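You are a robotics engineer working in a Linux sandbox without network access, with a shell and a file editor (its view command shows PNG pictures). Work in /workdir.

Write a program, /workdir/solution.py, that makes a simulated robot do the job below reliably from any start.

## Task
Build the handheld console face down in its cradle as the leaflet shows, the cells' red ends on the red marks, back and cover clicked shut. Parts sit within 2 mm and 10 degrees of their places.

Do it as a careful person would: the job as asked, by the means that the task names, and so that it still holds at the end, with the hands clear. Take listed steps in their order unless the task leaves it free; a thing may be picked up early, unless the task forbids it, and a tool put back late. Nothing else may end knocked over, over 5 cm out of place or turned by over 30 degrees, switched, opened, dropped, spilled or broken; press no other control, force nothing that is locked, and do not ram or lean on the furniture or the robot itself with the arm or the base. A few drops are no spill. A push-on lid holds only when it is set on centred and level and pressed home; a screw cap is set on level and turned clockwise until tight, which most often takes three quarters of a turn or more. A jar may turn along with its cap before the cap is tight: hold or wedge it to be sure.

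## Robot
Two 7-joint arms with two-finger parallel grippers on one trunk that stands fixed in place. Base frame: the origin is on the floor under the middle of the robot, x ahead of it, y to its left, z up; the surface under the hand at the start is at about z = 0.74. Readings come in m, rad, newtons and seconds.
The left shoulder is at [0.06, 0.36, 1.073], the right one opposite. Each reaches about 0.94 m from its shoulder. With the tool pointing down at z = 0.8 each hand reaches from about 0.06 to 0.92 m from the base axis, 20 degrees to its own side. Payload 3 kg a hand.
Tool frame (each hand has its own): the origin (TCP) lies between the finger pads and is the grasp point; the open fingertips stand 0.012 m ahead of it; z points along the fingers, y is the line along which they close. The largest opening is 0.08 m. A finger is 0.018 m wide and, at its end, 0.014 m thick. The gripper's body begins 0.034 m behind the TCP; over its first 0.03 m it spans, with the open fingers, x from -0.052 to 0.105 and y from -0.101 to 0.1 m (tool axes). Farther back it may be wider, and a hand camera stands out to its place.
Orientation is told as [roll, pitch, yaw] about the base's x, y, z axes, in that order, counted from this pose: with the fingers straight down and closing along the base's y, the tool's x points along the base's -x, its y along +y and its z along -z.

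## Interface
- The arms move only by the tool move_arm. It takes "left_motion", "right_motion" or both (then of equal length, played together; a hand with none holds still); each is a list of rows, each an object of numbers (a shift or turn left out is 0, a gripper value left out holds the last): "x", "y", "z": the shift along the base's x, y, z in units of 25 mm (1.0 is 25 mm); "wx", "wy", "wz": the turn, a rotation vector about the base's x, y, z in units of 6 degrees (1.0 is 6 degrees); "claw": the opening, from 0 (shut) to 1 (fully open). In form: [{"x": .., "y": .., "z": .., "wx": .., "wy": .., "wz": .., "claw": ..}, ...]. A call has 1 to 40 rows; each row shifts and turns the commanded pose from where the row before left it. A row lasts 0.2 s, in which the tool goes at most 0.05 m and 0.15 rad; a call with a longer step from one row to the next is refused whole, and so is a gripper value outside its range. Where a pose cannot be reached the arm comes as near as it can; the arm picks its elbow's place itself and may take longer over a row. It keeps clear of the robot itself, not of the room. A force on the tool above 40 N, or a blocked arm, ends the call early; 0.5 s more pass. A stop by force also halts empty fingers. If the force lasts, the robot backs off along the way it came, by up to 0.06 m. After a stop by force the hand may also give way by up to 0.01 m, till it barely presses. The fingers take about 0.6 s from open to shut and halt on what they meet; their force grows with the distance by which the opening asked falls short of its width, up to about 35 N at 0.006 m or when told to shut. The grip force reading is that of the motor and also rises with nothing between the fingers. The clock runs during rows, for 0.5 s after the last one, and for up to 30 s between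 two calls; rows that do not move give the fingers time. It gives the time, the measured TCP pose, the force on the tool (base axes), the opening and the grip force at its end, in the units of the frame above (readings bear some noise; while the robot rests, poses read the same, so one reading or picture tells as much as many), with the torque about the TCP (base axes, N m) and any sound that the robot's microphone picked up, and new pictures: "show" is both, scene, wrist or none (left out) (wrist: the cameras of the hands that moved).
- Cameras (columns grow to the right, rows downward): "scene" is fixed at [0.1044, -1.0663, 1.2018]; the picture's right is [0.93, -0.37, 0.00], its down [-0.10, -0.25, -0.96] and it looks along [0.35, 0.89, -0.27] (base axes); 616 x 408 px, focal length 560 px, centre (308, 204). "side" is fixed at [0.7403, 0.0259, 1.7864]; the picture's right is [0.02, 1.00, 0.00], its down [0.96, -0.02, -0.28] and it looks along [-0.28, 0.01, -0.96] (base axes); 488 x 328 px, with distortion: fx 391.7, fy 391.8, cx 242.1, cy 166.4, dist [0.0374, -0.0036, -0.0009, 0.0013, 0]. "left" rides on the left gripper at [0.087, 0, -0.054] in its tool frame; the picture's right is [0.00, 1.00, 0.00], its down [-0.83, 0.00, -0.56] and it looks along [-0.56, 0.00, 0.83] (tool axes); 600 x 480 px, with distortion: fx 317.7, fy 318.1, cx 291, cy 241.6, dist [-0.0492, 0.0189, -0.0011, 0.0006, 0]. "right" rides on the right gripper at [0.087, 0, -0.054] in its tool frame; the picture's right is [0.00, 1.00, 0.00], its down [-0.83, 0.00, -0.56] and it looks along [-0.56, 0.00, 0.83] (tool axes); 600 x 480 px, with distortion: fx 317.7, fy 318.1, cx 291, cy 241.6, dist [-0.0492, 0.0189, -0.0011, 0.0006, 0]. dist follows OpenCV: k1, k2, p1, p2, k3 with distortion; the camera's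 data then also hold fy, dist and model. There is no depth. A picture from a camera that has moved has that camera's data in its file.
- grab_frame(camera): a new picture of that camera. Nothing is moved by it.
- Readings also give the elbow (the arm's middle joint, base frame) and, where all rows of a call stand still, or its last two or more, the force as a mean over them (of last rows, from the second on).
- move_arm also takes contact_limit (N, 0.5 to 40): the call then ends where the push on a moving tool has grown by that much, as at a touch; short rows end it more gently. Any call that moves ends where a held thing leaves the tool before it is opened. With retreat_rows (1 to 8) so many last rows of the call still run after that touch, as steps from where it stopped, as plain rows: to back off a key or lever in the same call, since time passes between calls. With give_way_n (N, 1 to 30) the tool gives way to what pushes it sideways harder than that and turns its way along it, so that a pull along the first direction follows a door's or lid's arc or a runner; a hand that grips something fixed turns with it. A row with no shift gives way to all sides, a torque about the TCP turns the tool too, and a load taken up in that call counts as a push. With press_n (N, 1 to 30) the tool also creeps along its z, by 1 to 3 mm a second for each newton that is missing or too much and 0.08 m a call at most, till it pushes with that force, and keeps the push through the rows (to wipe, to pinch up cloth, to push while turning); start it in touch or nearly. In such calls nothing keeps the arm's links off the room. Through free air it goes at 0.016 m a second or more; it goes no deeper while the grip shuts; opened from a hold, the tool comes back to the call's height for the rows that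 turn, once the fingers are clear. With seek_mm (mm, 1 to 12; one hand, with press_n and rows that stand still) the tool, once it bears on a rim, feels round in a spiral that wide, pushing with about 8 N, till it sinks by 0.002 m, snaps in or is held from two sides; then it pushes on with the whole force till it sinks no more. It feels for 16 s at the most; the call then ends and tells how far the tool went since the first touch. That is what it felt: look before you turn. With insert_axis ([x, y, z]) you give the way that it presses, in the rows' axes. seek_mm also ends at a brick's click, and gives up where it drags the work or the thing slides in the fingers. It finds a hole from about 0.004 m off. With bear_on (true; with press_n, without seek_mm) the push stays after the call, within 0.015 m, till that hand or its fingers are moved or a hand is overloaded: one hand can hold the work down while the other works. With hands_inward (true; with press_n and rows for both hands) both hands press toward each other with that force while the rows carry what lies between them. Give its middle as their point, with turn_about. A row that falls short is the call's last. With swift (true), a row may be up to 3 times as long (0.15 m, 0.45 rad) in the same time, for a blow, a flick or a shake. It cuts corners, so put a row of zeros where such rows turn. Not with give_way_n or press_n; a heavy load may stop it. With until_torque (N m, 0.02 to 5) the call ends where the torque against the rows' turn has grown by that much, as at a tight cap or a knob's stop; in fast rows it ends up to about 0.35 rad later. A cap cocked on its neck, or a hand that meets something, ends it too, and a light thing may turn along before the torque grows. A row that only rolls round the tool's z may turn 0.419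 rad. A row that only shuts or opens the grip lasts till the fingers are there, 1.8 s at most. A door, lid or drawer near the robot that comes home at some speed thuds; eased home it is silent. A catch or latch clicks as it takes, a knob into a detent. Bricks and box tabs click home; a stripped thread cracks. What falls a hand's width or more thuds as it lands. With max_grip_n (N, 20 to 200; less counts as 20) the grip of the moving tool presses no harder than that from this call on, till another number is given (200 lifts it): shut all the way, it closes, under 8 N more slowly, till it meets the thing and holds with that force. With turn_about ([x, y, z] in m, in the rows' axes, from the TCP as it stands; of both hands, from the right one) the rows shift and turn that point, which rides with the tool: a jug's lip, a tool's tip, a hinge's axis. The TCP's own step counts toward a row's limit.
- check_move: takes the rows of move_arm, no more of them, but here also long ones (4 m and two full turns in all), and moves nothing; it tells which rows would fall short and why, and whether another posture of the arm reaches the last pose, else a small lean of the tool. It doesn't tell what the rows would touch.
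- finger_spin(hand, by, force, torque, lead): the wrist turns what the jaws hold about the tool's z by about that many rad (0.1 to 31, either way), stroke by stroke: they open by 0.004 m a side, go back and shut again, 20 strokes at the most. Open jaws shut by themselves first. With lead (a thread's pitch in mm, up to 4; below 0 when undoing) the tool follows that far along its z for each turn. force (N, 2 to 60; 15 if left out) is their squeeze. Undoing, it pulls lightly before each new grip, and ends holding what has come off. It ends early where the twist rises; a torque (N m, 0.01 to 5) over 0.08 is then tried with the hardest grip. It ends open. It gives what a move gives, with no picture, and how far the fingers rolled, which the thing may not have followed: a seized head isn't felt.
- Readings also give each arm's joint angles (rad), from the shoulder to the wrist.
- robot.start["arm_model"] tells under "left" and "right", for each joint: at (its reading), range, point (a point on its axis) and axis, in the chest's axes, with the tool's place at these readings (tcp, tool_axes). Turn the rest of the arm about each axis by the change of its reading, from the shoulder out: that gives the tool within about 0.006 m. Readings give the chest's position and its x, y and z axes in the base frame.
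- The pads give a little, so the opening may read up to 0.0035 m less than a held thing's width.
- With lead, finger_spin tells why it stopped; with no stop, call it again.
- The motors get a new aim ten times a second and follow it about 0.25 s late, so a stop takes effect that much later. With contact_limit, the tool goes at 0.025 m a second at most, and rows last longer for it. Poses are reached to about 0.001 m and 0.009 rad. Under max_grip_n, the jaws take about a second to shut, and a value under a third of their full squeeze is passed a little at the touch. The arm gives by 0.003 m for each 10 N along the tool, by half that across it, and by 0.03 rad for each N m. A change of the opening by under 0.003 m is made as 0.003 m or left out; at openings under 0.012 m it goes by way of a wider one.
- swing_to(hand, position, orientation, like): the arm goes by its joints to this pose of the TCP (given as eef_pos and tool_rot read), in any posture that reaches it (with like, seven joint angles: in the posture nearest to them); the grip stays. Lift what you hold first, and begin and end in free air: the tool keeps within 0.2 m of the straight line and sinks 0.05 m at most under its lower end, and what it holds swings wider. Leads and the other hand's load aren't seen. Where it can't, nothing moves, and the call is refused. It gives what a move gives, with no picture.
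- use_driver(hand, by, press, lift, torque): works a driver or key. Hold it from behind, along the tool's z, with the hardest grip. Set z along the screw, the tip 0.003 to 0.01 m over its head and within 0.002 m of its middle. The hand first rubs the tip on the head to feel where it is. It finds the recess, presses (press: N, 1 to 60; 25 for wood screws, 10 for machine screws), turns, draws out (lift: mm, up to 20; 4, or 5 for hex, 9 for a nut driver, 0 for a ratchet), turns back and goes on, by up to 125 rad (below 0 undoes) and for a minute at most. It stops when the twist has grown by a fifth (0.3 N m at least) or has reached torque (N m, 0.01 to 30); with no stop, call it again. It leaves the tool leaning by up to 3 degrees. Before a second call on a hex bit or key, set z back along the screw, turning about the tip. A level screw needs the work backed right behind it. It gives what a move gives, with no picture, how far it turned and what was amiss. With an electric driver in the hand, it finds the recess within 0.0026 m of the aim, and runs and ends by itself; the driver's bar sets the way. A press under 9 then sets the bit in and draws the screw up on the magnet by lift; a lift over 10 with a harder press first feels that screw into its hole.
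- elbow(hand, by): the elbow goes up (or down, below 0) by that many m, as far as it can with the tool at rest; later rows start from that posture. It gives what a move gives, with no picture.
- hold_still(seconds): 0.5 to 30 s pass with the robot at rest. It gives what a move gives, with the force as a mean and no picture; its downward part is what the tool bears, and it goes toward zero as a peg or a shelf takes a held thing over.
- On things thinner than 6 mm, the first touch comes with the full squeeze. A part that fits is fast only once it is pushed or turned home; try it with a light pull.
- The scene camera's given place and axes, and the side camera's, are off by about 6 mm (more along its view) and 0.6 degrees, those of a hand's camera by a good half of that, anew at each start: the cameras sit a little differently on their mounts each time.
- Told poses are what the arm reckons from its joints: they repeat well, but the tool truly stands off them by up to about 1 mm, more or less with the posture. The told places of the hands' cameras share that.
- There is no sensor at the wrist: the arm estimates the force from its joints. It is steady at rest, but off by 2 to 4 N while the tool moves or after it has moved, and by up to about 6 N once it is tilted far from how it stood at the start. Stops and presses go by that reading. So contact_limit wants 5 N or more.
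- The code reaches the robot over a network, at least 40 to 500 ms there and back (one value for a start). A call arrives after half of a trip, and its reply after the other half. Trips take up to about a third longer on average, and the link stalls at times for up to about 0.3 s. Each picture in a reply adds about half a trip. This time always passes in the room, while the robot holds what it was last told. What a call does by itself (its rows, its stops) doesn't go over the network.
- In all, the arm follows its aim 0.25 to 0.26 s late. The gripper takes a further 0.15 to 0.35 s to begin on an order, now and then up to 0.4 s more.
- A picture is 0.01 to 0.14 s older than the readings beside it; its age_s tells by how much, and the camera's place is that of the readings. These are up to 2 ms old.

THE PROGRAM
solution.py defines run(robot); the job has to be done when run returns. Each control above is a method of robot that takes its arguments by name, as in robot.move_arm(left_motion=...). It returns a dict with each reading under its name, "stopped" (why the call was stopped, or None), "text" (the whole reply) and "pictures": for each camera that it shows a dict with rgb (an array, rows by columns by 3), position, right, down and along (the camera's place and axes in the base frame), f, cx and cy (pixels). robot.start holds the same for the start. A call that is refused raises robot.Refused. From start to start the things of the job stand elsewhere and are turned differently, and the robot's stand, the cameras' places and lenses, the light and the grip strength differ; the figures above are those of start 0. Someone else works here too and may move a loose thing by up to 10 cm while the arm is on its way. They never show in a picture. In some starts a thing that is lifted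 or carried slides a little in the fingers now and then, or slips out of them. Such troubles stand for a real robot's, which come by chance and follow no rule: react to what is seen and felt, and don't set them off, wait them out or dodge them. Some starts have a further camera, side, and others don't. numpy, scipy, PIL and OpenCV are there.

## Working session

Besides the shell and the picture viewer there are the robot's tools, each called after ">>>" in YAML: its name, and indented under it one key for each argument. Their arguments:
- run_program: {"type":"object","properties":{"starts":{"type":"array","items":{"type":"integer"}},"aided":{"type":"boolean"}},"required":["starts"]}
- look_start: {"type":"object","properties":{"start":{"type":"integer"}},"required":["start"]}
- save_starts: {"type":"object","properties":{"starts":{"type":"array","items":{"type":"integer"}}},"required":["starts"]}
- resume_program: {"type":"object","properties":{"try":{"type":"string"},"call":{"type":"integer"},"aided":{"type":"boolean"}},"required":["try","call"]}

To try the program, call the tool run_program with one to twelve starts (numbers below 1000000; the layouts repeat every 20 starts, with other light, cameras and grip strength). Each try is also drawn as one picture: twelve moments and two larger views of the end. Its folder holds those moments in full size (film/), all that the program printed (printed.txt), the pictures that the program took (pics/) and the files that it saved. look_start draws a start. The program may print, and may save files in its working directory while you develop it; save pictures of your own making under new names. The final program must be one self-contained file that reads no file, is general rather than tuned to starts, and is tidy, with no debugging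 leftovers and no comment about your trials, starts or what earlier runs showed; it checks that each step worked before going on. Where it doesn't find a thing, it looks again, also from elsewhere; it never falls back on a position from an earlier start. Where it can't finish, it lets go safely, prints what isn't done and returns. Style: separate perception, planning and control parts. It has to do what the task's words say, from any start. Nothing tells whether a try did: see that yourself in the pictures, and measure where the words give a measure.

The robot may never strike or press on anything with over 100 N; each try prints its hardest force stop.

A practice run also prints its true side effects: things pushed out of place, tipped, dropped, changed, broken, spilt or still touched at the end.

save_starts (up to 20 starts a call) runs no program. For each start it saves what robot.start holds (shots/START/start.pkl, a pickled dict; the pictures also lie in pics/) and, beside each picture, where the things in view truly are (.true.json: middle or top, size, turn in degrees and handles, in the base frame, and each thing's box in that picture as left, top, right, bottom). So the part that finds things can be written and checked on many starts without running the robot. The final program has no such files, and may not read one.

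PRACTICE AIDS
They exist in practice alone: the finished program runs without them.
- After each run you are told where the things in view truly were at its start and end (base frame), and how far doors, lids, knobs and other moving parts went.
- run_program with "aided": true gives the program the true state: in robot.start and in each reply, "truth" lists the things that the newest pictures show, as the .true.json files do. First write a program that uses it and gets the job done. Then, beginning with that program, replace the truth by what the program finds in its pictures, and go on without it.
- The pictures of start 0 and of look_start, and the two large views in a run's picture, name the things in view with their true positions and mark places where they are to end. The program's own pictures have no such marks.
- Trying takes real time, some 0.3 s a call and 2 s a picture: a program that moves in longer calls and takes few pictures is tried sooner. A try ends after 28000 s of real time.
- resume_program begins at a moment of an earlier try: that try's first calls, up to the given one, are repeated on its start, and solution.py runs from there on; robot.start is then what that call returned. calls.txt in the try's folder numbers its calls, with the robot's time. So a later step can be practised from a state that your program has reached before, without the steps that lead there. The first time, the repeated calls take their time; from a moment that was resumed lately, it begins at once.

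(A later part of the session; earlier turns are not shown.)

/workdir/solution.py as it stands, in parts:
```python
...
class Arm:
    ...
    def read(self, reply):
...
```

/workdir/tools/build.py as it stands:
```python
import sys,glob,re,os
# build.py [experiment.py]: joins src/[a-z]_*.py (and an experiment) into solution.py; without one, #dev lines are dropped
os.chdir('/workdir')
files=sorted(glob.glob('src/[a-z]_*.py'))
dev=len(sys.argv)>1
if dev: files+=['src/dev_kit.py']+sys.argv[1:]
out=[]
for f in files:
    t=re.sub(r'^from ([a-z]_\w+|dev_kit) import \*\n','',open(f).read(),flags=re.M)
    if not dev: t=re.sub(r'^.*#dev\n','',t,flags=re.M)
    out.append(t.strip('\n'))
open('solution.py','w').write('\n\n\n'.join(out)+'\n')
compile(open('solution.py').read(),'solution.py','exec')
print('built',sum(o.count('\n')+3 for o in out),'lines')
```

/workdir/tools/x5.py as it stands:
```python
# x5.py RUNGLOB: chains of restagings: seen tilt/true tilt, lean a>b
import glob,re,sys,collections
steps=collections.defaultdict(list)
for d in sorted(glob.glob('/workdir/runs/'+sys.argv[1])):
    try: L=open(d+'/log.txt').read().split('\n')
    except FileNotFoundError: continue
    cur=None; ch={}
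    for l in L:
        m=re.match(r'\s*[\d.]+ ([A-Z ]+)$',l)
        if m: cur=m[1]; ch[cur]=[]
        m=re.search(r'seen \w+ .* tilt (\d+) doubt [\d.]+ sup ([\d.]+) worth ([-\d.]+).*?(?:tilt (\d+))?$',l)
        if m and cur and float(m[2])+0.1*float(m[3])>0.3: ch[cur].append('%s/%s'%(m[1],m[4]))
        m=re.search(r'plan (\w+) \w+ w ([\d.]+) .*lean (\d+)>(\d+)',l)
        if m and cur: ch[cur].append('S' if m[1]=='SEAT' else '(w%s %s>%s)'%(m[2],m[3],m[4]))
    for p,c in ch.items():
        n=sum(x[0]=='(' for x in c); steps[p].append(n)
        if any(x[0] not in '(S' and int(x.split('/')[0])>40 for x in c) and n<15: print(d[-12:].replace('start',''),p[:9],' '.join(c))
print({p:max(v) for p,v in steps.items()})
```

>>> run_program:
  starts: [141,144,161,129,130,132,155,99,108,88,162,163]
  aided: true

```text
start 141: the program ran to its end; ended at 1438 s after 592 calls; force stops 0; side effects: none; picture: runs/054_start141/film.png
truly, at the start (base frame, m): cross key middle [0.512, -0.396, 0.759], turned -167.0 degrees; round key middle [0.616, -0.04, 0.759], turned 13.0 degrees; round key middle [0.571, -0.392, 0.759], turned 82.0 degrees; start key strip middle [0.607, -0.149, 0.759], turned 141.0 degrees; shoulder key middle [0.599, -0.104, 0.759], turned 80.0 degrees; shoulder key middle [0.57, -0.304, 0.759], turned 51.0 degrees; rubber pad middle [0.672, -0.239, 0.764], turned -90.0 degrees; rubber pad middle [0.672, -0.339, 0.764], turned -90.0 degrees; screen module middle [0.757, -0.249, 0.764], turned -90.0 degrees; loudspeaker middle [0.831, -0.358, 0.744], turned 104.0 degrees; circuit board middle [0.642, 0.171, 0.767], turned -90.0 degrees; back shell middle [0.779, 0.232, 0.765], turned 13.0 degrees; penlight cell middle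 [0.546, 0.116, 0.766], turned -90.0 degrees; penlight cell middle [0.546, 0.026, 0.766], turned -90.0 degrees; cell cover middle [0.517, 0.274, 0.763], turned -117.0 degrees; front shell middle [0.687, -0.059, 0.77], turned -90.0 degrees
truly, at the end (base frame, m): cross key middle [0.692, -0.113, 0.763], turned -179.0 degrees; start key strip middle [0.66, -0.059, 0.763], turned 89.0 degrees; shoulder key middle [0.726, -0.005, 0.768], turned -90.0 degrees; shoulder key middle [0.726, -0.113, 0.768], turned -90.0 degrees; rubber pad middle [0.692, -0.113, 0.77], turned -89.0 degrees; rubber pad middle [0.692, -0.005, 0.77], turned -88.0 degrees; screen module middle [0.695, -0.059, 0.766], turned -90.0 degrees; loudspeaker middle [0.663, -0.004, 0.767], turned -145.0 degrees; circuit board middle [0.688, -0.059, 0.778], turned -90.0 degrees; back shell middle [0.688, -0.059, 0.786], turned -90.0 degrees; penlight cell middle [0.679, -0.059, 0.793], turned 90.0 degrees; penlight cell middle [0.697, -0.059, 0.793], turned -89.0 degrees; cell cover middle [0.688, -0.059, 0.795], turned -90.0 degrees; patch lead middle [0.556, 0.501, 0.743]; patch lead middle [0.555, -0.556, 0.743]; patch lead middle [0.555, 0.433, 0.743]
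The console is built.
15 parts, t 1437.5 setbacks 0

start 144: the program ran to its end; ended at 1427 s after 577 calls; force stops 0; side effects: none; picture: runs/054_start144/film.png
truly, at the start (base frame, m): cross key middle [0.462, -0.036, 0.759], turned 87.0 degrees; round key middle [0.544, -0.139, 0.759], turned 67.0 degrees; round key middle [0.499, -0.144, 0.759], turned 165.0 degrees; start key strip middle [0.604, -0.141, 0.759], turned 162.0 degrees; shoulder key middle [0.57, -0.397, 0.745], turned 148.0 degrees; shoulder key middle [0.524, -0.244, 0.759], turned 94.0 degrees; rubber pad middle [0.622, -0.189, 0.764], turned -90.0 degrees; rubber pad middle [0.622, -0.289, 0.764], turned -90.0 degrees; screen module middle [0.707, -0.199, 0.764], turned -90.0 degrees; loudspeaker middle [0.697, -0.355, 0.758], turned 104.0 degrees; circuit board middle [0.592, 0.221, 0.767], turned -90.0 degrees; back shell middle [0.697, 0.221, 0.765], turned -90.0 degrees; penlight cell middle [0.496, 0.166, 0.766], turned -90.0 degrees; penlight cell middle [0.496, 0.076, 0.766], turned -90.0 degrees; cell cover middle [0.588, 0.356, 0.761], turned 166.0 degrees; phono plug middle [0.599, -0.485, 0.746], turned -90.0 degrees
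truly, at the end (base frame, m): cross key middle [0.641, -0.064, 0.763], turned 90.0 degrees; start key strip middle [0.61, -0.01, 0.763], turned 90.0 degrees; shoulder key middle [0.676, -0.064, 0.768], turned -90.0 degrees; shoulder key middle [0.676, 0.045, 0.768], turned -90.0 degrees; rubber pad middle [0.642, -0.063, 0.77], turned -89.0 degrees; rubber pad middle [0.642, 0.045, 0.77], turned -88.0 degrees; screen module middle [0.645, -0.009, 0.766], turned -89.0 degrees; loudspeaker middle [0.613, 0.046, 0.767], turned 144.0 degrees; circuit board middle [0.637, -0.01, 0.778], turned -89.0 degrees; back shell middle [0.637, -0.009, 0.786], turned -90.0 degrees; penlight cell middle [0.628, -0.009, 0.793], turned 90.0 degrees; penlight cell middle [0.646, -0.009, 0.793], turned -89.0 degrees; cell cover middle [0.637, -0.009, 0.795], turned 90.0 degrees; patch lead middle [0.505, -0.506, 0.743]; patch lead middle [0.505, 0.483, 0.743]; patch lead middle [0.506, 0.551, 0.743]
Trying to seat the red key: the part slipped out of the fingers.
Trying to seat the red key: the part has slid in the fingers.
Trying to seat the cross key: the hand was stopped.
Trying to seat the circuit board: the part slipped out of the fingers.
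Trying to seat the cover: the place is taken.
The console is built.
15 parts, t 1426.5 setbacks 5

start 161: the program ran to its end; ended at 1439 s after 568 calls; force stops 0; side effects: none; picture: runs/054_start161/film.png
truly, at the start (base frame, m): cross key middle [0.512, -0.396, 0.759], turned -167.0 degrees; round key middle [0.616, -0.04, 0.759], turned 13.0 degrees; round key middle [0.571, -0.392, 0.759], turned 82.0 degrees; start key strip middle [0.607, -0.149, 0.759], turned 141.0 degrees; shoulder key middle [0.599, -0.104, 0.759], turned 80.0 degrees; shoulder key middle [0.57, -0.304, 0.759], turned 51.0 degrees; rubber pad middle [0.672, -0.239, 0.764], turned -90.0 degrees; rubber pad middle [0.672, -0.339, 0.764], turned -90.0 degrees; screen module middle [0.757, -0.249, 0.764], turned -90.0 degrees; loudspeaker middle [0.831, -0.358, 0.744], turned 104.0 degrees; circuit board middle [0.642, 0.171, 0.767], turned -90.0 degrees; back shell middle [0.779, 0.232, 0.765], turned 13.0 degrees; penlight cell middle [0.546, 0.116, 0.766], turned -90.0 degrees; penlight cell middle [0.546, 0.026, 0.766], turned -90.0 degrees; cell cover middle [0.517, 0.274, 0.763], turned -117.0 degrees; front shell middle [0.687, -0.059, 0.77], turned -90.0 degrees
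truly, at the end (base frame, m): cross key middle [0.691, -0.113, 0.763], turned -180.0 degrees; round key middle [0.685, -0.013, 0.763], turned 121.0 degrees; start key strip middle [0.66, -0.059, 0.763], turned 90.0 degrees; shoulder key middle [0.726, -0.005, 0.768], turned -89.0 degrees; shoulder key middle [0.726, -0.113, 0.768], turned -91.0 degrees; rubber pad middle [0.691, -0.113, 0.77], turned -88.0 degrees; rubber pad middle [0.691, -0.005, 0.77], turned -89.0 degrees; screen module middle [0.695, -0.059, 0.766], turned -90.0 degrees; loudspeaker middle [0.662, -0.004, 0.767], turned -122.0 degrees; circuit board middle [0.687, -0.059, 0.778], turned -90.0 degrees; back shell middle [0.687, -0.059, 0.786], turned -90.0 degrees; penlight cell middle [0.678, -0.059, 0.793], turned 90.0 degrees; penlight cell middle [0.696, -0.059, 0.793], turned -89.0 degrees; cell cover middle [0.687, -0.059, 0.795], turned -90.0 degrees; patch lead middle [0.556, 0.501, 0.743]; patch lead middle [0.555, -0.556, 0.743]
The console is built.
15 parts, t 1439.4 setbacks 0

start 129: the program ran to its end; ended at 1242 s after 537 calls; force stops 0; side effects: none; picture: runs/054_start129/film.png
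truly, at the start (base frame, m): cross key middle [0.407, 0.037, 0.759], turned 176.0 degrees; round key middle [0.451, -0.032, 0.759], turned -23.0 degrees; round key middle [0.405, 0.202, 0.759], turned -35.0 degrees; start key strip middle [0.517, -0.158, 0.759], turned -104.0 degrees; shoulder key middle [0.395, -0.245, 0.754], turned 168.0 degrees; shoulder key middle [0.465, 0.047, 0.759], turned -137.0 degrees; rubber pad middle [0.572, -0.089, 0.764], turned -90.0 degrees; rubber pad middle [0.572, -0.189, 0.764], turned -90.0 degrees; screen module middle [0.657, -0.099, 0.764], turned -90.0 degrees; loudspeaker middle [0.69, -0.236, 0.758], turned 96.0 degrees; circuit board middle [0.542, 0.321, 0.767], turned -90.0 degrees; back shell middle [0.647, 0.321, 0.765], turned -90.0 degrees; penlight cell middle [0.446, 0.266, 0.766], turned -90.0 degrees; penlight cell middle [0.446, 0.176, 0.766], turned -90.0 degrees; cell cover middle [0.45, 0.348, 0.763], turned 136.0 degrees; front shell middle [0.587, 0.091, 0.77], turned -90.0 degrees
truly, at the end (base frame, m): cross key middle [0.591, 0.036, 0.763], turned 180.0 degrees; start key strip middle [0.561, 0.091, 0.763], turned -91.0 degrees; rubber pad middle [0.591, 0.037, 0.77], turned -89.0 degrees; rubber pad middle [0.592, 0.145, 0.77], turned -89.0 degrees; screen module middle [0.596, 0.091, 0.766], turned -90.0 degrees; loudspeaker middle [0.563, 0.146, 0.767], turned 123.0 degrees; circuit board middle [0.587, 0.091, 0.778], turned -90.0 degrees; back shell middle [0.588, 0.091, 0.786], turned -90.0 degrees; penlight cell middle [0.579, 0.091, 0.793], turned 90.0 degrees; penlight cell middle [0.597, 0.091, 0.793], turned -91.0 degrees; cell cover middle [0.588, 0.091, 0.795], turned 90.0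 degrees; patch lead middle [0.455, -0.475, 0.743]; patch lead middle [0.455, 0.583, 0.743]; patch lead middle [0.455, -0.406, 0.743]; monitor plug middle [0.551, -0.497, 0.746], turned -90.0 degrees; monitor plug middle [0.551, -0.455, 0.746], turned -90.0 degrees
Trying to seat the screen: the part slipped out of the fingers.
Trying to seat the near cell: the part slipped out of the fingers.
The console is built.
15 parts, t 1242.1 setbacks 2

start 130: the program ran to its end; ended at 1404 s after 571 calls; force stops 0; side effects: none; picture: runs/054_start130/film.png
truly, at the start (base frame, m): cross key middle [0.475, -0.257, 0.759], turned -127.0 degrees; round key middle [0.417, 0.038, 0.759], turned 170.0 degrees; round key middle [0.49, 0.038, 0.759], turned -70.0 degrees; start key strip middle [0.516, -0.028, 0.759], turned -124.0 degrees; shoulder key middle [0.558, -0.297, 0.745], turned -3.0 degrees; shoulder key middle [0.394, -0.064, 0.744], turned 89.0 degrees; rubber pad middle [0.572, -0.089, 0.764], turned -90.0 degrees; rubber pad middle [0.572, -0.189, 0.764], turned -90.0 degrees; screen module middle [0.657, -0.099, 0.764], turned -90.0 degrees; loudspeaker middle [0.707, -0.279, 0.744], turned -9.0 degrees; circuit board middle [0.542, 0.321, 0.767], turned -90.0 degrees; back shell middle [0.647, 0.321, 0.765], turned -90.0 degrees; penlight cell middle [0.446, 0.266, 0.766], turned -90.0 degrees; penlight cell middle [0.446, 0.176, 0.766], turned -90.0 degrees; cell cover middle [0.438, 0.394, 0.763], turned 83.0 degrees; front shell middle [0.587, 0.091, 0.77], turned -90.0 degrees
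truly, at the end (base frame, m): cross key middle [0.591, 0.037, 0.763], turned -90.0 degrees; round key middle [0.598, 0.153, 0.763], turned 156.0 degrees; round key middle [0.585, 0.137, 0.763], turned -74.0 degrees; start key strip middle [0.561, 0.091, 0.763], turned -90.0 degrees; shoulder key middle [0.627, 0.145, 0.768], turned -90.0 degrees; shoulder key middle [0.626, 0.036, 0.768], turned -90.0 degrees; rubber pad middle [0.592, 0.037, 0.77], turned -89.0 degrees; rubber pad middle [0.592, 0.145, 0.77], turned -89.0 degrees; screen module middle [0.596, 0.091, 0.766], turned -90.0 degrees; loudspeaker middle [0.563, 0.146, 0.767], turned 56.0 degrees; circuit board middle [0.587, 0.091, 0.778], turned -90.0 degrees; back shell middle [0.588, 0.091, 0.786], turned -90.0 degrees; penlight cell middle [0.579, 0.091, 0.793], turned 90.0 degrees; penlight cell middle [0.597, 0.091, 0.793], turned -89.0 degrees; cell cover middle [0.588, 0.091, 0.795], turned 90.0 degrees; patch lead middle [0.455, -0.475, 0.743]
The console is built.
15 parts, t 1403.9 setbacks 0

start 132: the program ran to its end; ended at 1214 s after 487 calls; force stops 0; side effects: none; picture: runs/054_start132/film.png
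truly, at the start (base frame, m): cross key middle [0.488, -0.009, 0.745], turned -169.0 degrees; round key middle [0.601, -0.365, 0.759], turned 101.0 degrees; round key middle [0.576, -0.146, 0.759], turned 144.0 degrees; start key strip middle [0.587, -0.067, 0.759], turned -133.0 degrees; shoulder key middle [0.564, -0.334, 0.759], turned -173.0 degrees; shoulder key middle [0.479, -0.36, 0.744], turned 94.0 degrees; rubber pad middle [0.672, -0.189, 0.764], turned -90.0 degrees; rubber pad middle [0.672, -0.289, 0.764], turned -90.0 degrees; screen module middle [0.757, -0.199, 0.764], turned -90.0 degrees; loudspeaker middle [0.718, -0.395, 0.744], turned -20.0 degrees; circuit board middle [0.642, 0.221, 0.767], turned -90.0 degrees; back shell middle [0.755, 0.22, 0.765], turned -90.0 degrees; penlight cell middle [0.546, 0.166, 0.766], turned -90.0 degrees; penlight cell middle [0.546, 0.076, 0.766], turned -90.0 degrees; cell cover middle [0.488, 0.163, 0.759], turned 161.0 degrees; patch lead middle [0.555, -0.506, 0.743]
truly, at the end (base frame, m): cross key middle [0.692, -0.063, 0.763], turned 91.0 degrees; start key strip middle [0.661, -0.009, 0.763], turned -90.0 degrees; rubber pad middle [0.692, -0.063, 0.77], turned -89.0 degrees; rubber pad middle [0.692, 0.045, 0.77], turned -88.0 degrees; screen module middle [0.696, -0.009, 0.766], turned -90.0 degrees; loudspeaker middle [0.663, 0.046, 0.767], turned 11.0 degrees; circuit board middle [0.687, -0.009, 0.778], turned -90.0 degrees; back shell middle [0.688, -0.009, 0.786], turned -90.0 degrees; penlight cell middle [0.679, -0.009, 0.793], turned 90.0 degrees; penlight cell middle [0.697, -0.009, 0.793], turned -90.0 degrees; cell cover middle [0.688, -0.009, 0.795], turned 90.0 degrees; patch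 lead middle [0.555, -0.506, 0.743]; patch lead middle [0.555, 0.483, 0.743]; patch lead middle [0.556, 0.551, 0.743]; patch lead middle [0.556, -0.575, 0.743]; phono plug middle [0.649, -0.485, 0.746], turned -90.0 degrees
The console is built.
15 parts, t 1214.2 setbacks 0

start 155: the program ran to its end; ended at 1362 s after 574 calls; force stops 0; side effects: none; picture: runs/054_start155/film.png
truly, at the start (base frame, m): cross key middle [0.676, -0.289, 0.745], turned -17.0 degrees; round key middle [0.497, 0.127, 0.759], turned 107.0 degrees; start key strip middle [0.445, -0.007, 0.759], turned 100.0 degrees; shoulder key middle [0.44, -0.385, 0.744], turned -52.0 degrees; shoulder key middle [0.383, -0.055, 0.759], turned 7.0 degrees; rubber pad middle [0.522, -0.189, 0.764], turned -90.0 degrees; rubber pad middle [0.522, -0.289, 0.764], turned -90.0 degrees; screen module middle [0.607, -0.199, 0.764], turned -90.0 degrees; loudspeaker middle [0.566, -0.135, 0.758], turned 91.0 degrees; circuit board middle [0.492, 0.221, 0.767], turned -90.0 degrees; back shell middle [0.597, 0.221, 0.765], turned -90.0 degrees; penlight cell middle [0.396, 0.166, 0.766], turned -90.0 degrees; penlight cell middle [0.396, 0.076, 0.766], turned -90.0 degrees; cell cover middle [0.397, 0.35, 0.763], turned 0.0 degrees; handheld leaflet middle [0.774, 0.037, 0.873], turned -90.0 degrees; phono plug middle [0.499, -0.485, 0.746], turned -90.0 degrees
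truly, at the end (base frame, m): cross key middle [0.542, -0.063, 0.763], turned 0.0 degrees; start key strip middle [0.511, -0.009, 0.763], turned 90.0 degrees; shoulder key middle [0.576, -0.062, 0.768], turned -90.0 degrees; shoulder key middle [0.576, 0.046, 0.768], turned -90.0 degrees; rubber pad middle [0.542, -0.063, 0.77], turned -88.0 degrees; rubber pad middle [0.542, 0.045, 0.77], turned -88.0 degrees; screen module middle [0.546, -0.009, 0.766], turned -90.0 degrees; loudspeaker middle [0.513, 0.047, 0.767], turned 113.0 degrees; circuit board middle [0.538, -0.008, 0.778], turned -90.0 degrees; back shell middle [0.538, -0.009, 0.786], turned -90.0 degrees; penlight cell middle [0.529, -0.009, 0.793], turned 90.0 degrees; penlight cell middle [0.547, -0.009, 0.793], turned -89.0 degrees; cell cover middle [0.538, -0.009, 0.795], turned -90.0 degrees; patch lead middle [0.405, -0.506, 0.743]; patch lead middle [0.405, 0.483, 0.743]; patch lead middle [0.406, 0.551, 0.743]
Trying to seat the right shoulder key: the fingers met something on their way down.
Trying to seat the right shoulder key: the fingers met something on their way down.
Trying to seat the right shoulder key: the fingers met something on their way down.
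Trying to seat the purple pad: the part slipped out of the fingers.
Trying to seat the back shell: the part has slid in the fingers.
The console is built.
15 parts, t 1361.5 setbacks 5

start 99: the program ran to its end; ended at 1193 s after 494 calls; force stops 0; side effects: none; picture: runs/054_start99/film.png
truly, at the start (base frame, m): cross key middle [0.481, -0.192, 0.759], turned -146.0 degrees; round key middle [0.467, 0.064, 0.759], turned 150.0 degrees; round key middle [0.563, -0.166, 0.759], turned -40.0 degrees; start key strip middle [0.568, -0.059, 0.759], turned -118.0 degrees; shoulder key middle [0.579, -0.275, 0.759], turned -3.0 degrees; shoulder key middle [0.512, -0.364, 0.759], turned 88.0 degrees; rubber pad middle [0.622, -0.239, 0.764], turned -90.0 degrees; rubber pad middle [0.622, -0.339, 0.764], turned -90.0 degrees; screen module middle [0.707, -0.249, 0.764], turned -90.0 degrees; loudspeaker middle [0.617, -0.174, 0.758], turned -154.0 degrees; circuit board middle [0.592, 0.171, 0.767], turned -90.0 degrees; back shell middle [0.697, 0.171, 0.765], turned -90.0 degrees; penlight cell middle [0.496, 0.116, 0.766], turned -90.0 degrees; penlight cell middle [0.496, 0.026, 0.766], turned -90.0 degrees; cell cover middle [0.452, 0.281, 0.762], turned 138.0 degrees; phono plug middle [0.598, -0.535, 0.746], turned -90.0 degrees
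truly, at the end (base frame, m): cross key middle [0.64, -0.113, 0.763], turned 180.0 degrees; start key strip middle [0.609, -0.059, 0.763], turned -90.0 degrees; shoulder key middle [0.675, -0.005, 0.768], turned -90.0 degrees; shoulder key middle [0.675, -0.113, 0.768], turned -90.0 degrees; rubber pad middle [0.641, -0.113, 0.77], turned -89.0 degrees; rubber pad middle [0.641, -0.005, 0.77], turned -89.0 degrees; screen module middle [0.645, -0.059, 0.766], turned -90.0 degrees; loudspeaker middle [0.612, -0.004, 0.767], turned -133.0 degrees; circuit board middle [0.636, -0.059, 0.778], turned -90.0 degrees; back shell middle [0.637, -0.059, 0.786], turned -90.0 degrees; penlight cell middle [0.628, -0.059, 0.793], turned 90.0 degrees; penlight cell middle [0.646, -0.059, 0.793], turned -90.0 degrees; cell cover middle [0.637, -0.059, 0.795], turned 90.0 degrees; patch lead middle [0.506, 0.501, 0.743]; patch lead middle [0.505, -0.556, 0.743]; patch lead middle [0.505, 0.433, 0.743]
The console is built.
15 parts, t 1193.1 setbacks 0

start 108: the program ran to its end; ended at 1687 s after 688 calls; force stops 0; side effects: none; picture: runs/054_start108/film.png
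truly, at the start (base frame, m): cross key middle [0.443, -0.073, 0.751], turned -87.0 degrees; round key middle [0.565, 0.132, 0.759], turned -105.0 degrees; round key middle [0.528, -0.02, 0.759], turned 158.0 degrees; start key strip middle [0.479, -0.331, 0.744], turned -41.0 degrees; shoulder key middle [0.428, 0.137, 0.745], turned -82.0 degrees; shoulder key middle [0.585, -0.18, 0.759], turned -172.0 degrees; rubber pad middle [0.622, -0.139, 0.764], turned -90.0 degrees; rubber pad middle [0.622, -0.239, 0.764], turned -90.0 degrees; screen module middle [0.707, -0.149, 0.764], turned -90.0 degrees; loudspeaker middle [0.72, -0.296, 0.758], turned 81.0 degrees; circuit board middle [0.592, 0.271, 0.767], turned -90.0 degrees; back shell middle [0.706, 0.362, 0.765], turned 103.0 degrees; penlight cell middle [0.496, 0.216, 0.766], turned -90.0 degrees; penlight cell middle [0.496, 0.126, 0.766], turned -90.0 degrees; cell cover middle [0.579, 0.41, 0.759], turned -7.0 degrees; phono plug middle [0.598, -0.435, 0.746], turned -90.0 degrees
truly, at the end (base frame, m): cross key middle [0.642, -0.012, 0.763], turned -89.0 degrees; shoulder key middle [0.676, -0.012, 0.768], turned -90.0 degrees; shoulder key middle [0.676, 0.096, 0.768], turned -90.0 degrees; rubber pad middle [0.641, -0.012, 0.77], turned -89.0 degrees; rubber pad middle [0.642, 0.096, 0.77], turned -88.0 degrees; screen module middle [0.646, 0.042, 0.766], turned -90.0 degrees; loudspeaker middle [0.613, 0.097, 0.767], turned 114.0 degrees; circuit board middle [0.638, 0.042, 0.778], turned -90.0 degrees; back shell middle [0.638, 0.041, 0.786], turned -90.0 degrees; penlight cell middle [0.647, 0.041, 0.793], turned -90.0 degrees; cell cover middle [0.638, 0.041, 0.795], turned -90.0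 degrees; patch lead middle [0.505, -0.525, 0.743]; patch lead middle [0.505, 0.533, 0.743]; patch lead middle [0.505, -0.456, 0.743]; patch lead middle [0.506, 0.601, 0.743]; monitor plug middle [0.601, -0.505, 0.746], turned -90.0 degrees
Trying to seat the cross key: the fingers met something on their way down.
Trying to seat the right shoulder key: the part slipped out of the fingers.
Trying to seat the right shoulder key: the part is not where it was.
Trying to seat the back shell: the part has slid in the fingers.
Trying to seat the far cell: the part slipped out of the fingers.
Trying to seat the far cell: the part has slid in the fingers.
Trying to seat the cover: the place is taken.
The console is built.
15 parts, t 1687.4 setbacks 7

start 88: the program ran to its end; ended at 1682 s after 609 calls; force stops 0; side effects: none; picture: runs/054_start88/film.png
truly, at the start (base frame, m): cross key middle [0.443, -0.073, 0.751], turned -87.0 degrees; round key middle [0.565, 0.132, 0.759], turned -105.0 degrees; round key middle [0.528, -0.02, 0.759], turned 158.0 degrees; start key strip middle [0.48, -0.331, 0.744], turned -41.0 degrees; shoulder key middle [0.428, 0.137, 0.745], turned -82.0 degrees; shoulder key middle [0.585, -0.18, 0.759], turned -172.0 degrees; rubber pad middle [0.622, -0.139, 0.764], turned -90.0 degrees; rubber pad middle [0.622, -0.239, 0.764], turned -90.0 degrees; screen module middle [0.707, -0.149, 0.764], turned -90.0 degrees; loudspeaker middle [0.72, -0.296, 0.758], turned 81.0 degrees; circuit board middle [0.592, 0.271, 0.767], turned -90.0 degrees; back shell middle [0.706, 0.362, 0.765], turned 104.0 degrees; penlight cell middle [0.496, 0.216, 0.766], turned -90.0 degrees; penlight cell middle [0.496,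 0.126, 0.766], turned -90.0 degrees; cell cover middle [0.579, 0.41, 0.759], turned -7.0 degrees; front shell middle [0.637, 0.041, 0.77], turned -90.0 degrees
truly, at the end (base frame, m): cross key middle [0.641, -0.012, 0.763], turned -90.0 degrees; start key strip middle [0.61, 0.042, 0.763], turned 90.0 degrees; shoulder key middle [0.676, 0.096, 0.768], turned -90.0 degrees; rubber pad middle [0.641, -0.012, 0.77], turned -88.0 degrees; rubber pad middle [0.641, 0.096, 0.77], turned -88.0 degrees; screen module middle [0.645, 0.041, 0.766], turned -90.0 degrees; loudspeaker middle [0.612, 0.096, 0.767], turned 113.0 degrees; circuit board middle [0.637, 0.042, 0.778], turned -90.0 degrees; back shell middle [0.637, 0.042, 0.786], turned -90.0 degrees; penlight cell middle [0.628, 0.042, 0.793], turned 90.0 degrees; penlight cell middle [0.646, 0.042, 0.793], turned -90.0 degrees; cell cover middle [0.637, 0.042, 0.795], turned -90.0 degrees; patch lead middle [0.506, -0.525, 0.743]; patch lead middle [0.505, 0.533, 0.743]; patch lead middle [0.505, -0.456, 0.743]; patch lead middle [0.506, 0.601, 0.743]
Trying to seat the left shoulder key: the part has slid in the fingers.
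Trying to seat the back shell: the part slipped out of the fingers.
Trying to seat the back shell: the part has slid in the fingers.
Trying to seat the cover: the place is taken.
The console is built.
15 parts, t 1681.4 setbacks 4

start 162: the program ran to its end; ended at 1508 s after 598 calls; force stops 0; side effects: none; picture: runs/054_start162/film.png
truly, at the start (base frame, m): cross key middle [0.676, -0.242, 0.745], turned -102.0 degrees; round key middle [0.54, -0.051, 0.745], turned -125.0 degrees; round key middle [0.582, 0.177, 0.759], turned 89.0 degrees; start key strip middle [0.56, -0.185, 0.759], turned -1.0 degrees; shoulder key middle [0.647, 0.107, 0.759], turned -154.0 degrees; shoulder key middle [0.639, -0.188, 0.759], turned -50.0 degrees; rubber pad middle [0.722, -0.039, 0.764], turned -90.0 degrees; rubber pad middle [0.722, -0.139, 0.764], turned -90.0 degrees; screen module middle [0.807, -0.049, 0.764], turned -90.0 degrees; loudspeaker middle [0.859, -0.094, 0.758], turned -139.0 degrees; circuit board middle [0.692, 0.371, 0.767], turned -90.0 degrees; back shell middle [0.825, 0.454, 0.765], turned 81.0 degrees; penlight cell middle [0.596, 0.316, 0.766], turned -90.0 degrees; penlight cell middle [0.596, 0.226, 0.766], turned -90.0 degrees; cell cover middle [0.561, 0.424, 0.763], turned 63.0 degrees; front shell middle [0.737, 0.141, 0.77], turned -90.0 degrees
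truly, at the end (base frame, m): cross key middle [0.742, 0.087, 0.763], turned -90.0 degrees; round key middle [0.736, 0.187, 0.763], turned 101.0 degrees; start key strip middle [0.711, 0.141, 0.763], turned 90.0 degrees; shoulder key middle [0.776, 0.195, 0.768], turned -89.0 degrees; shoulder key middle [0.777, 0.087, 0.768], turned -90.0 degrees; rubber pad middle [0.742, 0.087, 0.77], turned -88.0 degrees; rubber pad middle [0.742, 0.195, 0.77], turned -88.0 degrees; screen module middle [0.745, 0.141, 0.766], turned -90.0 degrees; loudspeaker middle [0.713, 0.196, 0.767], turned -115.0 degrees; circuit board middle [0.737, 0.141, 0.778], turned -90.0 degrees; back shell middle [0.738, 0.141, 0.786], turned -90.0 degrees; penlight cell middle [0.729, 0.141, 0.793], turned 91.0 degrees; penlight cell middle [0.747, 0.141, 0.793], turned -90.0 degrees; cell cover middle [0.738, 0.141, 0.795], turned 90.0 degrees; patch lead middle [0.605, -0.425, 0.743]; patch lead middle [0.605, 0.633, 0.743]
Trying to seat the right shoulder key: the part did not go in.
Trying to seat the start key strip: the part slipped out of the fingers.
Trying to seat the cover: the part did not go in.
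The console is built.
15 parts, t 1507.7 setbacks 3

start 163: the program ran to its end; ended at 1468 s after 551 calls; force stops 0; side effects: none; picture: runs/054_start163/film.png
truly, at the start (base frame, m): cross key middle [0.511, 0.033, 0.759], turned -160.0 degrees; round key middle [0.542, -0.067, 0.759], turned 14.0 degrees; round key middle [0.391, 0.25, 0.746], turned 143.0 degrees; start key strip middle [0.392, -0.285, 0.744], turned 85.0 degrees; shoulder key middle [0.391, -0.166, 0.753], turned -171.0 degrees; shoulder key middle [0.455, -0.333, 0.745], turned 0.0 degrees; rubber pad middle [0.572, -0.139, 0.764], turned -90.0 degrees; rubber pad middle [0.572, -0.239, 0.764], turned -90.0 degrees; screen module middle [0.657, -0.149, 0.764], turned -90.0 degrees; loudspeaker middle [0.703, -0.259, 0.758], turned 7.0 degrees; circuit board middle [0.542, 0.271, 0.767], turned -90.0 degrees; back shell middle [0.663, 0.369, 0.765], turned 95.0 degrees; penlight cell middle [0.446, 0.216, 0.766], turned -90.0 degrees; penlight cell middle [0.446, 0.126, 0.766], turned -90.0 degrees; cell cover middle [0.406, 0.385, 0.757], turned 56.0 degrees; phono plug middle [0.549, -0.435, 0.746], turned -90.0 degrees
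truly, at the end (base frame, m): cross key middle [0.592, -0.013, 0.763], turned -90.0 degrees; start key strip middle [0.561, 0.041, 0.763], turned -90.0 degrees; shoulder key middle [0.626, -0.012, 0.768], turned -90.0 degrees; shoulder key middle [0.626, 0.095, 0.768], turned -90.0 degrees; rubber pad middle [0.592, -0.012, 0.77], turned -89.0 degrees; rubber pad middle [0.592, 0.095, 0.77], turned -89.0 degrees; screen module middle [0.596, 0.042, 0.766], turned -90.0 degrees; circuit board middle [0.588, 0.042, 0.778], turned -90.0 degrees; back shell middle [0.588, 0.041, 0.786], turned -90.0 degrees; penlight cell middle [0.597, 0.041, 0.793], turned -89.0 degrees; penlight cell middle [0.579, 0.041, 0.793], turned 90.0 degrees; cell cover middle [0.588, 0.041, 0.795], turned 90.0 degrees; patch lead middle [0.455, 0.533, 0.743]; patch lead middle [0.456, -0.525, 0.743]; patch lead middle [0.455, -0.456, 0.743]; patch lead middle [0.456, 0.601, 0.743]
The console is built.
15 parts, t 1467.7 setbacks 0
```

```bash
cd /workdir; python3 tools/x5.py '054*' | cut -c1-240; sed -n '/RIGHT SHOULDER/,/START KEY/p' runs/054_start162/log.txt | cut -c1-190 | head -32; sed -n '/COVER/,$p' runs/054_start162/log.txt | cut -c1-190 | head -36
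```

```text
054_108 CROSS KEY 51/51 (w28 51>0) 51/51 (w28 33>18) 0/0 S
054_108 RIGHT SHO 180/180 (w26 24>51) 90/90 (w26 42>30) 0/0 S 0/0 S 0/0 (w31 0>0) 0/0 S
054_108 START KEY 79/74 (w1.3 13>13) 72/74 (w32 30>42) 0/0 S
054_129 RIGHT SHO 53/53 (w9 36>18) 0/0 S
054_130 RIGHT SHO 92/90 (w26 50>30) 180/180 (w31 48>30) 94/90 (w31 28>45) 0/0 S
054_132 LEFT SHOU 91/90 (w26 19>48) 0/0 S
054_141 LOUDSPEAK 180/180 (w18.0 24>24) 180/180 (w18 18>48) 114/113 (w18 42>30) 0/0 S
054_144 RED KEY 0/0 S 0/77 S 78/77 (w13 42>30) 0/0 S
054_155 RIGHT SHO 92/90 (w10 2>0) 92/90 (w10 3>0) 91/90 (w9.0 17>17) 91/90 (w10 6>6) 90/90 (w26 36>45) 0/0 S
054_161 START KEY 78/74 (w32 12>48) 0/0 S
054_161 LOUDSPEAK 180/180 (w18.0 12>12) 180/180 (w18 18>48) 116/114 (w18 20>48) 0/0 S
054_163 BLUE KEY 76/77 77/77 (w13 23>48) 0/0 S
054_163 START KEY 71/74 (w32 17>48) 0/0 S
/054_88 CROSS KEY 51/51 (w28 51>0) 0/0 S
/054_88 RIGHT SHO 180/180 (w26 24>51) 91/90 (w26 43>30) 0/0 S
/054_88 START KEY 77/74 (w1.3 15>15) 78/74 (w32 18>48) 0/0 S
{'BLUE KEY': 1, 'RED KEY': 1, 'CROSS KEY': 2, 'LEFT SHOULDER KEY': 1, 'RIGHT SHOULDER KEY': 5, 'START KEY STRIP': 2, 'LOUDSPEAKER': 3, 'SCREEN': 1, 'TEAL PAD': 1, 'PURPLE PAD': 0, 'CIRCUIT BOARD': 1, 'BACK SHELL': 0, 'NEAR CELL': 1, 'FAR CE
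 431.6 RIGHT SHOULDER KEY
 446.5   seen left [ -97.  -329.2   -6. ] tilt 0 doubt 0.07 sup 0.55 worth 2.89 n3 TRUE [-0.4  1.   0.1] tilt 0
 446.5   plan SEAT left w 9 open 18 lean 5>5 yaw -50>-90 drop 0.2 tcp [ 0.   1.2 19.2]  
 453.4    shell [ 0.    0.13  0.25  0.14 -0.09  0.29] 0.49
 458.3    refined [-0.12  0.15 -0.   -0.   -0.    0.01] 0.50
 461.2    settle 0 [0.64 0.19 0.14] [0.01 0.01 0.01] 0.0 
 463.6    gripped 8.0 of 9.0 20.4
 465.2    lifted [-0.   -0.13 -1.57  0.14 -0.23  0.38] 0.37 8.0
 469.3    hover [ 0.07  0.06 -0.05 -0.14  0.15 -0.16] 0.37 8.0
 470.6    settle 1 [ 0.11 -0.15 -0.03] [-0.07 -0.09 -0.11] 2.1 
 471.4    hover [-0.02  0.06 -0.03 -0.12  0.25 -0.11] 0.37 8.0
 473.1      >> stopped in row 5 (left hand): the force on the tool changed by as much as was asked; the commanded pose now lies on the row's line, as far along as the tool got
 473.1    down [ 1.28 -0.23 11.67 -0.07 -0.09 -0.11] [-0.2 -0.1  0.6] entry 11.7 drop 1.6
 482.9   SETBACK the part did not go in
 496.4   seen left [ -97.1 -329.7   -5.2] tilt 0 doubt 0.05 sup 0.49 worth 2.70 n3 TRUE [-0.6  1.4  0.1] tilt 0
 496.4   plan SEAT left w 9 open 18 lean 5>5 yaw -49>-90 drop 0.2 tcp [ 0.   1.2 19.2]  
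 502.7    shell [ 0.11 -0.18  0.03  0.02 -0.03  0.8 ] 0.50
 507.6    refined [-0.01  0.18  0.   -0.   -0.   -0.2 ] 0.56
 510.4    settle 0 [-0.37 -0.39  0.03] [-0.16 -0.14  0.25] 0.0 
 512.2    gripped 8.0 of 9.0 22.5
 513.9    lifted [ 0.01 -0.18 -0.54  0.09 -0.13  0.11] 0.40 8.0
 517.9    hover [-0.03  0.    0.05 -0.   -0.08  0.03] 0.40 8.0
 519.3    settle 1 [ 0.08 -0.01  0.3 ] [ 0.04 -0.17  0.05] 0.1 
 520.1    hover [ 0.05  0.01 -0.    0.05  0.09  0.07] 0.42 8.0
 522.6    down [-0.18 -0.13  0.3   0.04 -0.17  0.05] [-0.3  0.3  1.1] entry 11.7 drop 0.7
 534.5    shell [ 0.14  0.05  0.12 -0.01 -0.11  0.59] 0.53
 534.5   CHECK [ 0.06 -0.33  0.12] [-0.6  0.4  0.2] 0.54 col 0.98 TRUE [-0.2  0.9  0.2] tilt 0
 534.5 START KEY STRIP
1366.7 COVER
1377.2   seen left [-176.4  282.5   -5.9] tilt 0 doubt 0.08 sup 0.60 worth 3.16 n3 TRUE [-0.6  1.3  0.6] tilt 0
1377.2   plan SEAT left w 64 open 73 lean 0>0 yaw -27>-0 drop 0.0 tcp [ 0.   0.  17.2]  
1384.7    shell [ 0.61  0.14 -0.23  0.07 -0.12  0.53] 0.42
1389.5    refined [-0.09  0.31 -0.    0.    0.01 -0.17] 0.53
1393.7    settle 0 [0.31 0.02 0.2 ] [0.13 0.25 0.  ] 0.0 
1395.8    gripped 63.8 of 64.0 20.3
1397.4    lifted [-0.06 -0.01 -0.6   0.24  0.58  0.2 ] 0.63 63.8
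1402.2    hover [ 0.09  0.01 -0.05 -0.19 -0.14 -0.21] 0.49 63.8
1407.1    settle 4 [ 0.17 -0.08 -0.16] [ 0.09 -0.1   0.35] 0.3 
1407.9    hover [ 0.07  0.   -0.06 -0.07 -0.1  -0.06] 0.47 63.8
1410.2      >> stopped in row 7 (left hand): the force on the tool changed by as much as was asked; the commanded pose now lies on the row's line, as far along as the tool got
1410.2    down [ 0.24 -0.11 10.53 -0.03  0.07  0.23] [ 0.3  0.7 -1.4] entry 14.9 drop 1.2
1420.1   SETBACK the part did not go in
1430.8   seen left [-176.3  282.6   -6.1] tilt 0 doubt 0.13 sup 0.63 worth 3.84 n3 TRUE [-0.4  1.6  0.5] tilt 0
1430.8   plan SEAT left w 44 open 53 lean 0>0 yaw -117>-90 drop 0.0 tcp [ 0.   0.  17.2]  
1437.9    shell [ 0.47  0.37 -0.35 -0.07 -0.04  0.72] 0.46
1443.0    refined [ 0.5  -0.07 -0.01  0.   -0.   -0.33] 0.49
1445.8    settle 0 [0.   0.01 0.21] [0.05 0.1  0.01] 0.0 
1447.7    gripped 43.3 of 44.0 20.3
1449.3    lifted [-0.11 -0.02 -0.77 -0.   -0.12 -0.  ] 0.58 43.3
1453.9    hover [ 0.07 -0.09  0.01  0.15  0.03  0.34] 0.54 43.3
1455.2    settle 1 [ 0.12  0.06 -0.09] [ 0.18 -0.25 -0.01] 2.5 
1456.0    hover [ 0.14 -0.09 -0.08  0.2   0.17  0.32] 0.52 43.3
1459.0    down [ 0.35  0.    1.6  -0.16  0.04 -0.12] [-0.6  1.1  1.4] entry 14.9 drop 1.2
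1470.0    shell [ 0.53  0.18 -0.54  0.06  0.03  0.67] 0.62
1470.0   CHECK [0.26 0.54 1.56] [-0.2  0.1  0. ] 0.44 col 1.00 TRUE [-0.   1.9  1.5] tilt 0
1484.4      >> stopped in row 7 (left hand): the force on the tool changed by as much as was asked; the commanded pose now lies on the row's line, as far along as the tool got
1484.4    touched [0.54 0.2  1.94] [1.2 1.4 1.2]
1486.0    pressed 3.5 [0.54 0.2  1.84] [-0.5  1.9  4.6]
1487.6    pressed 8.6 [0.54 0.1  1.64] [-3.1  2.8  9.7]
1489.2    pressed 12.3 [0.64 0.1  1.54] [-5.1  3.5 13.4]
1490.8    pressed 15.5 [0.64 0.1  1.14] [-6.8  4.  16.6]
1492.5      >> heard: snap
1492.5    pressed 19.3 [ 0.34 -0.3   0.54] [-10.4   4.4  20.4]
1503.2    shell [ 0.44  0.   -0.61  0.11  0.01  0.61] 0.61
```

```bash
cd /workdir; sed -n '/CROSS KEY/,/LEFT SH/p' runs/054_start144/log.txt | cut -c1-200 | head -32; echo; sed -n '/RIGHT SHOULDER/,/START KEY/p' runs/054_start155/log.txt | cut -c1-200 | head -36
```

```text
 386.4 CROSS KEY
 396.7   seen right [-175.1  -26.8   -5.9] tilt 0 doubt 0.04 sup 0.49 worth 2.04 n3 TRUE [ 0.1 -0.4 -0.1] tilt 0
 396.7   plan SEAT right w 28 open 37 lean 0>0 yaw 72>75 drop 9.0 tcp [ 0.   0.  19.8]  
 404.9    shell [ 0.15 -0.02  0.16  0.07 -0.06 -0.08] 0.43
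 409.9    refined [ 0.28  0.05  0.01  0.    0.   -0.6 ] 0.56
 412.8    settle 0 [-0.1   0.1  -0.31] [-0.04 -0.11 -0.16] 0.0 
 414.7    gripped 26.7 of 28.0 18.8
 416.3    lifted [ 0.01  0.13 -0.01 -0.57  0.1  -0.35] 0.55 26.7
 419.5    hover [-0.1  -0.    0.   -0.21 -0.21  0.54] 0.50 26.7
 428.6      >> stopped in row 3 (right hand): the held thing left the tool; the commanded pose is now the measured one
 428.6   SETBACK the hand was stopped
 438.0    shell [-0.03  0.51 -0.34  0.04 -0.24 -0.02] 0.44
 438.0   CHECK [-0.22 -0.34 -0.33] [ 0.2  0.4 -0.1] 0.68 col 1.00 TRUE [-0.  -0.9  0.3] tilt 0
 438.0 LEFT SHOULDER KEY

 377.3 RIGHT SHOULDER KEY
 388.7   seen right [ -93.1 -370.9  -15.2] tilt 92 doubt 0.42 sup 0.56 worth 2.29 n3 TRUE [ 0.4 -0.7  0. ] tilt 90
 388.7   plan restage right w 10 open 14 lean 2>0 yaw 128>105 drop 0.0 tcp [  9.7 -10.2   5. ]  
 398.9    refined [-0.1  -0.5   0.   -0.    0.   -0.32] 0.33
 402.3      >> stopped in row 5 (right hand): the force on the tool changed by as much as was asked; the commanded pose now lies on the row's line, as far along as the tool got
 402.3   SETBACK the fingers met something on their way down
 419.0   seen right [ -93.1 -371.4  -15.1] tilt 92 doubt 0.33 sup 0.45 worth 1.28 n5 TRUE [ 0.4 -0.2 -0.1] tilt 90
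 419.0   plan restage right w 10 open 19 lean 3>0 yaw -51>-45 drop 0.0 tcp [  9.7 -13.2   5. ]  
 431.8    refined [-0.12  0.49  0.    0.    0.    0.35] 0.39
 435.3      >> stopped in row 6 (right hand): the force on the tool changed by as much as was asked; the commanded pose now lies on the row's line, as far along as the tool got
 435.3   SETBACK the fingers met something on their way down
 452.0   seen right [ -93.4 -371.1  -15.5] tilt 91 doubt 0.34 sup 0.45 worth 1.27 n5 TRUE [ 0.7 -0.5  0.1] tilt 90
 452.0   plan rescue right w 9.0 open 13.0 lean 17>17 yaw -52>-52 drop 0.0 tcp [16.  -6.6  5.5]  tight
 471.2    refined [ 0.04  0.24  0.   -0.    0.   -0.04] 0.38
 474.4      >> stopped in row 5 (right hand): the force on the tool changed by as much as was asked; the commanded pose now lies on the row's line, as far along as the tool got
 474.4   SETBACK the fingers met something on their way down
 491.8   seen right [ -93.1 -371.1  -15.5] tilt 91 doubt 0.29 sup 0.49 worth 1.59 n5 TRUE [ 0.4 -0.5  0.2] tilt 90
 491.8   plan restage right w 10 open 14 lean 6>6 yaw 128>105 drop 0.0 tcp [  9.9 -14.2   5. ]  
 503.9    refined [-0.16  0.13  0.01 -0.    0.   -0.14] 0.41
 508.4    settle 0 [-0.28  0.24  0.14] [-0.07  0.06 -0.12] 0.0 
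 510.4    gripped 9.2 of 10.0 26.5
 512.0    lifted [ 0.01 -0.46 -0.68 -0.18  0.03  0.06] 0.46 9.2
 516.9    down [-0.18  0.28  0.43  0.06 -0.03  0.01] [-0.2 -0.4  2.4] entry 0.5 drop 0.0
 529.0   seen right [ -96.3 -217.6   -1.5] tilt 90 doubt 0.13 sup 0.48 worth 2.53 n3 TRUE [0.5 0.3 0. ] tilt 90
 529.0   plan restage right w 26 open 35 lean 36>45 yaw 16>0 drop 0.0 tcp [11.9  0.  12.7]  
 540.1    refined [ 0.03  0.41  0.02 -0.    0.   -0.09] 0.47
 544.0    settle 0 [ 0.12 -0.12  0.24] [-0.09 -0.01 -0.08] 0.0 
 546.2    gripped 24.9 of 26.0 20.4
 547.8    lifted [-0.02 -0.   -1.44 -0.04  0.08  0.04] 0.62 24.9
 555.0    down [ 0.14  0.52  1.76  0.12  0.11 -0.06] [-0.1  0.1  1.5] entry 1.5 drop 1.5
 566.3   seen right [ -99.7 -218.7   -5.6] tilt 0 doubt 0.06 sup 0.50 worth 2.62 n3 TRUE [1.1 0.1 0.2] tilt 0
 566.3   plan SEAT right w 9 open 18 lean 0>0 yaw 90>90 drop 0.0 tcp [ 0.   0.  18.8]  
 572.7    shell [-0.34 -0.14  0.35  0.   -0.03 -0.04] 0.48
 577.3    refined [-0.09 -0.51  0.01 -0.    0.    0.01] 0.41
 580.7    settle 0 [ 0.09 -0.04  0.09] [-0.12 -0.17  0.04] 0.0 
 583.1    gripped 7.7 of 9.0 33.1
```

```bash
cd /workdir; python3 tools/build.py; wc -l solution.py; grep -n "#dev\|log(\|keep(\|pickle\|open(" solution.py; awk 'length>130' solution.py | wc -l; python3 -c "import ast;ast.parse(open('solution.py').read())"; python3 -m pyflakes solution.py 2>&1 | head; cp solution.py /tmp/solution_055.py; cp -r src /tmp/src_055; head -30 solution.py
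```

```text
built 2207 lines
2205 solution.py
444:# The rays on which materials lie in log(R/G), log(B/G), with the board's mat as the origin.
534:        a, b = (np.clip(np.rint(np.log(image[..., k] / image[..., 1]) * 100 + 250), 0, 500).astype(int) for k in (0, 2))
891:            ratios, cut = np.log(np.sort(sides) / np.sort(part.size)[1:]), near_blind[outline[:, 1], outline[:, 0]]
946:    return (weights * np.log(1 + (misses / (0.04 * part.shape.radius + 0.4)) ** 2)).mean(-1)
4
python3.13: No module named pyflakes
from collections import namedtuple
from copy import copy
from functools import cached_property, lru_cache
from itertools import islice, product

import cv2
import numpy as np
from scipy.spatial import ConvexHull
from scipy.spatial.transform import Rotation

# ======================================================================
# Geometry. Lengths are in mm, angles in degrees, poses are 4 x 4 matrices.
# ======================================================================

EX, EY, EZ = np.eye(3)


def unit(v):
    return v / np.linalg.norm(v, axis=-1, keepdims=True)


def frame(position=(0, 0, 0), axes=np.eye(3)):
    pose = np.eye(4)
    pose[:3, :3], pose[:3, 3] = axes, position
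    return pose


def turn(axis, degrees):
    return frame(axes=Rotation.from_rotvec(np.radians(degrees) * np.asarray(axis, float)).as_matrix())
```

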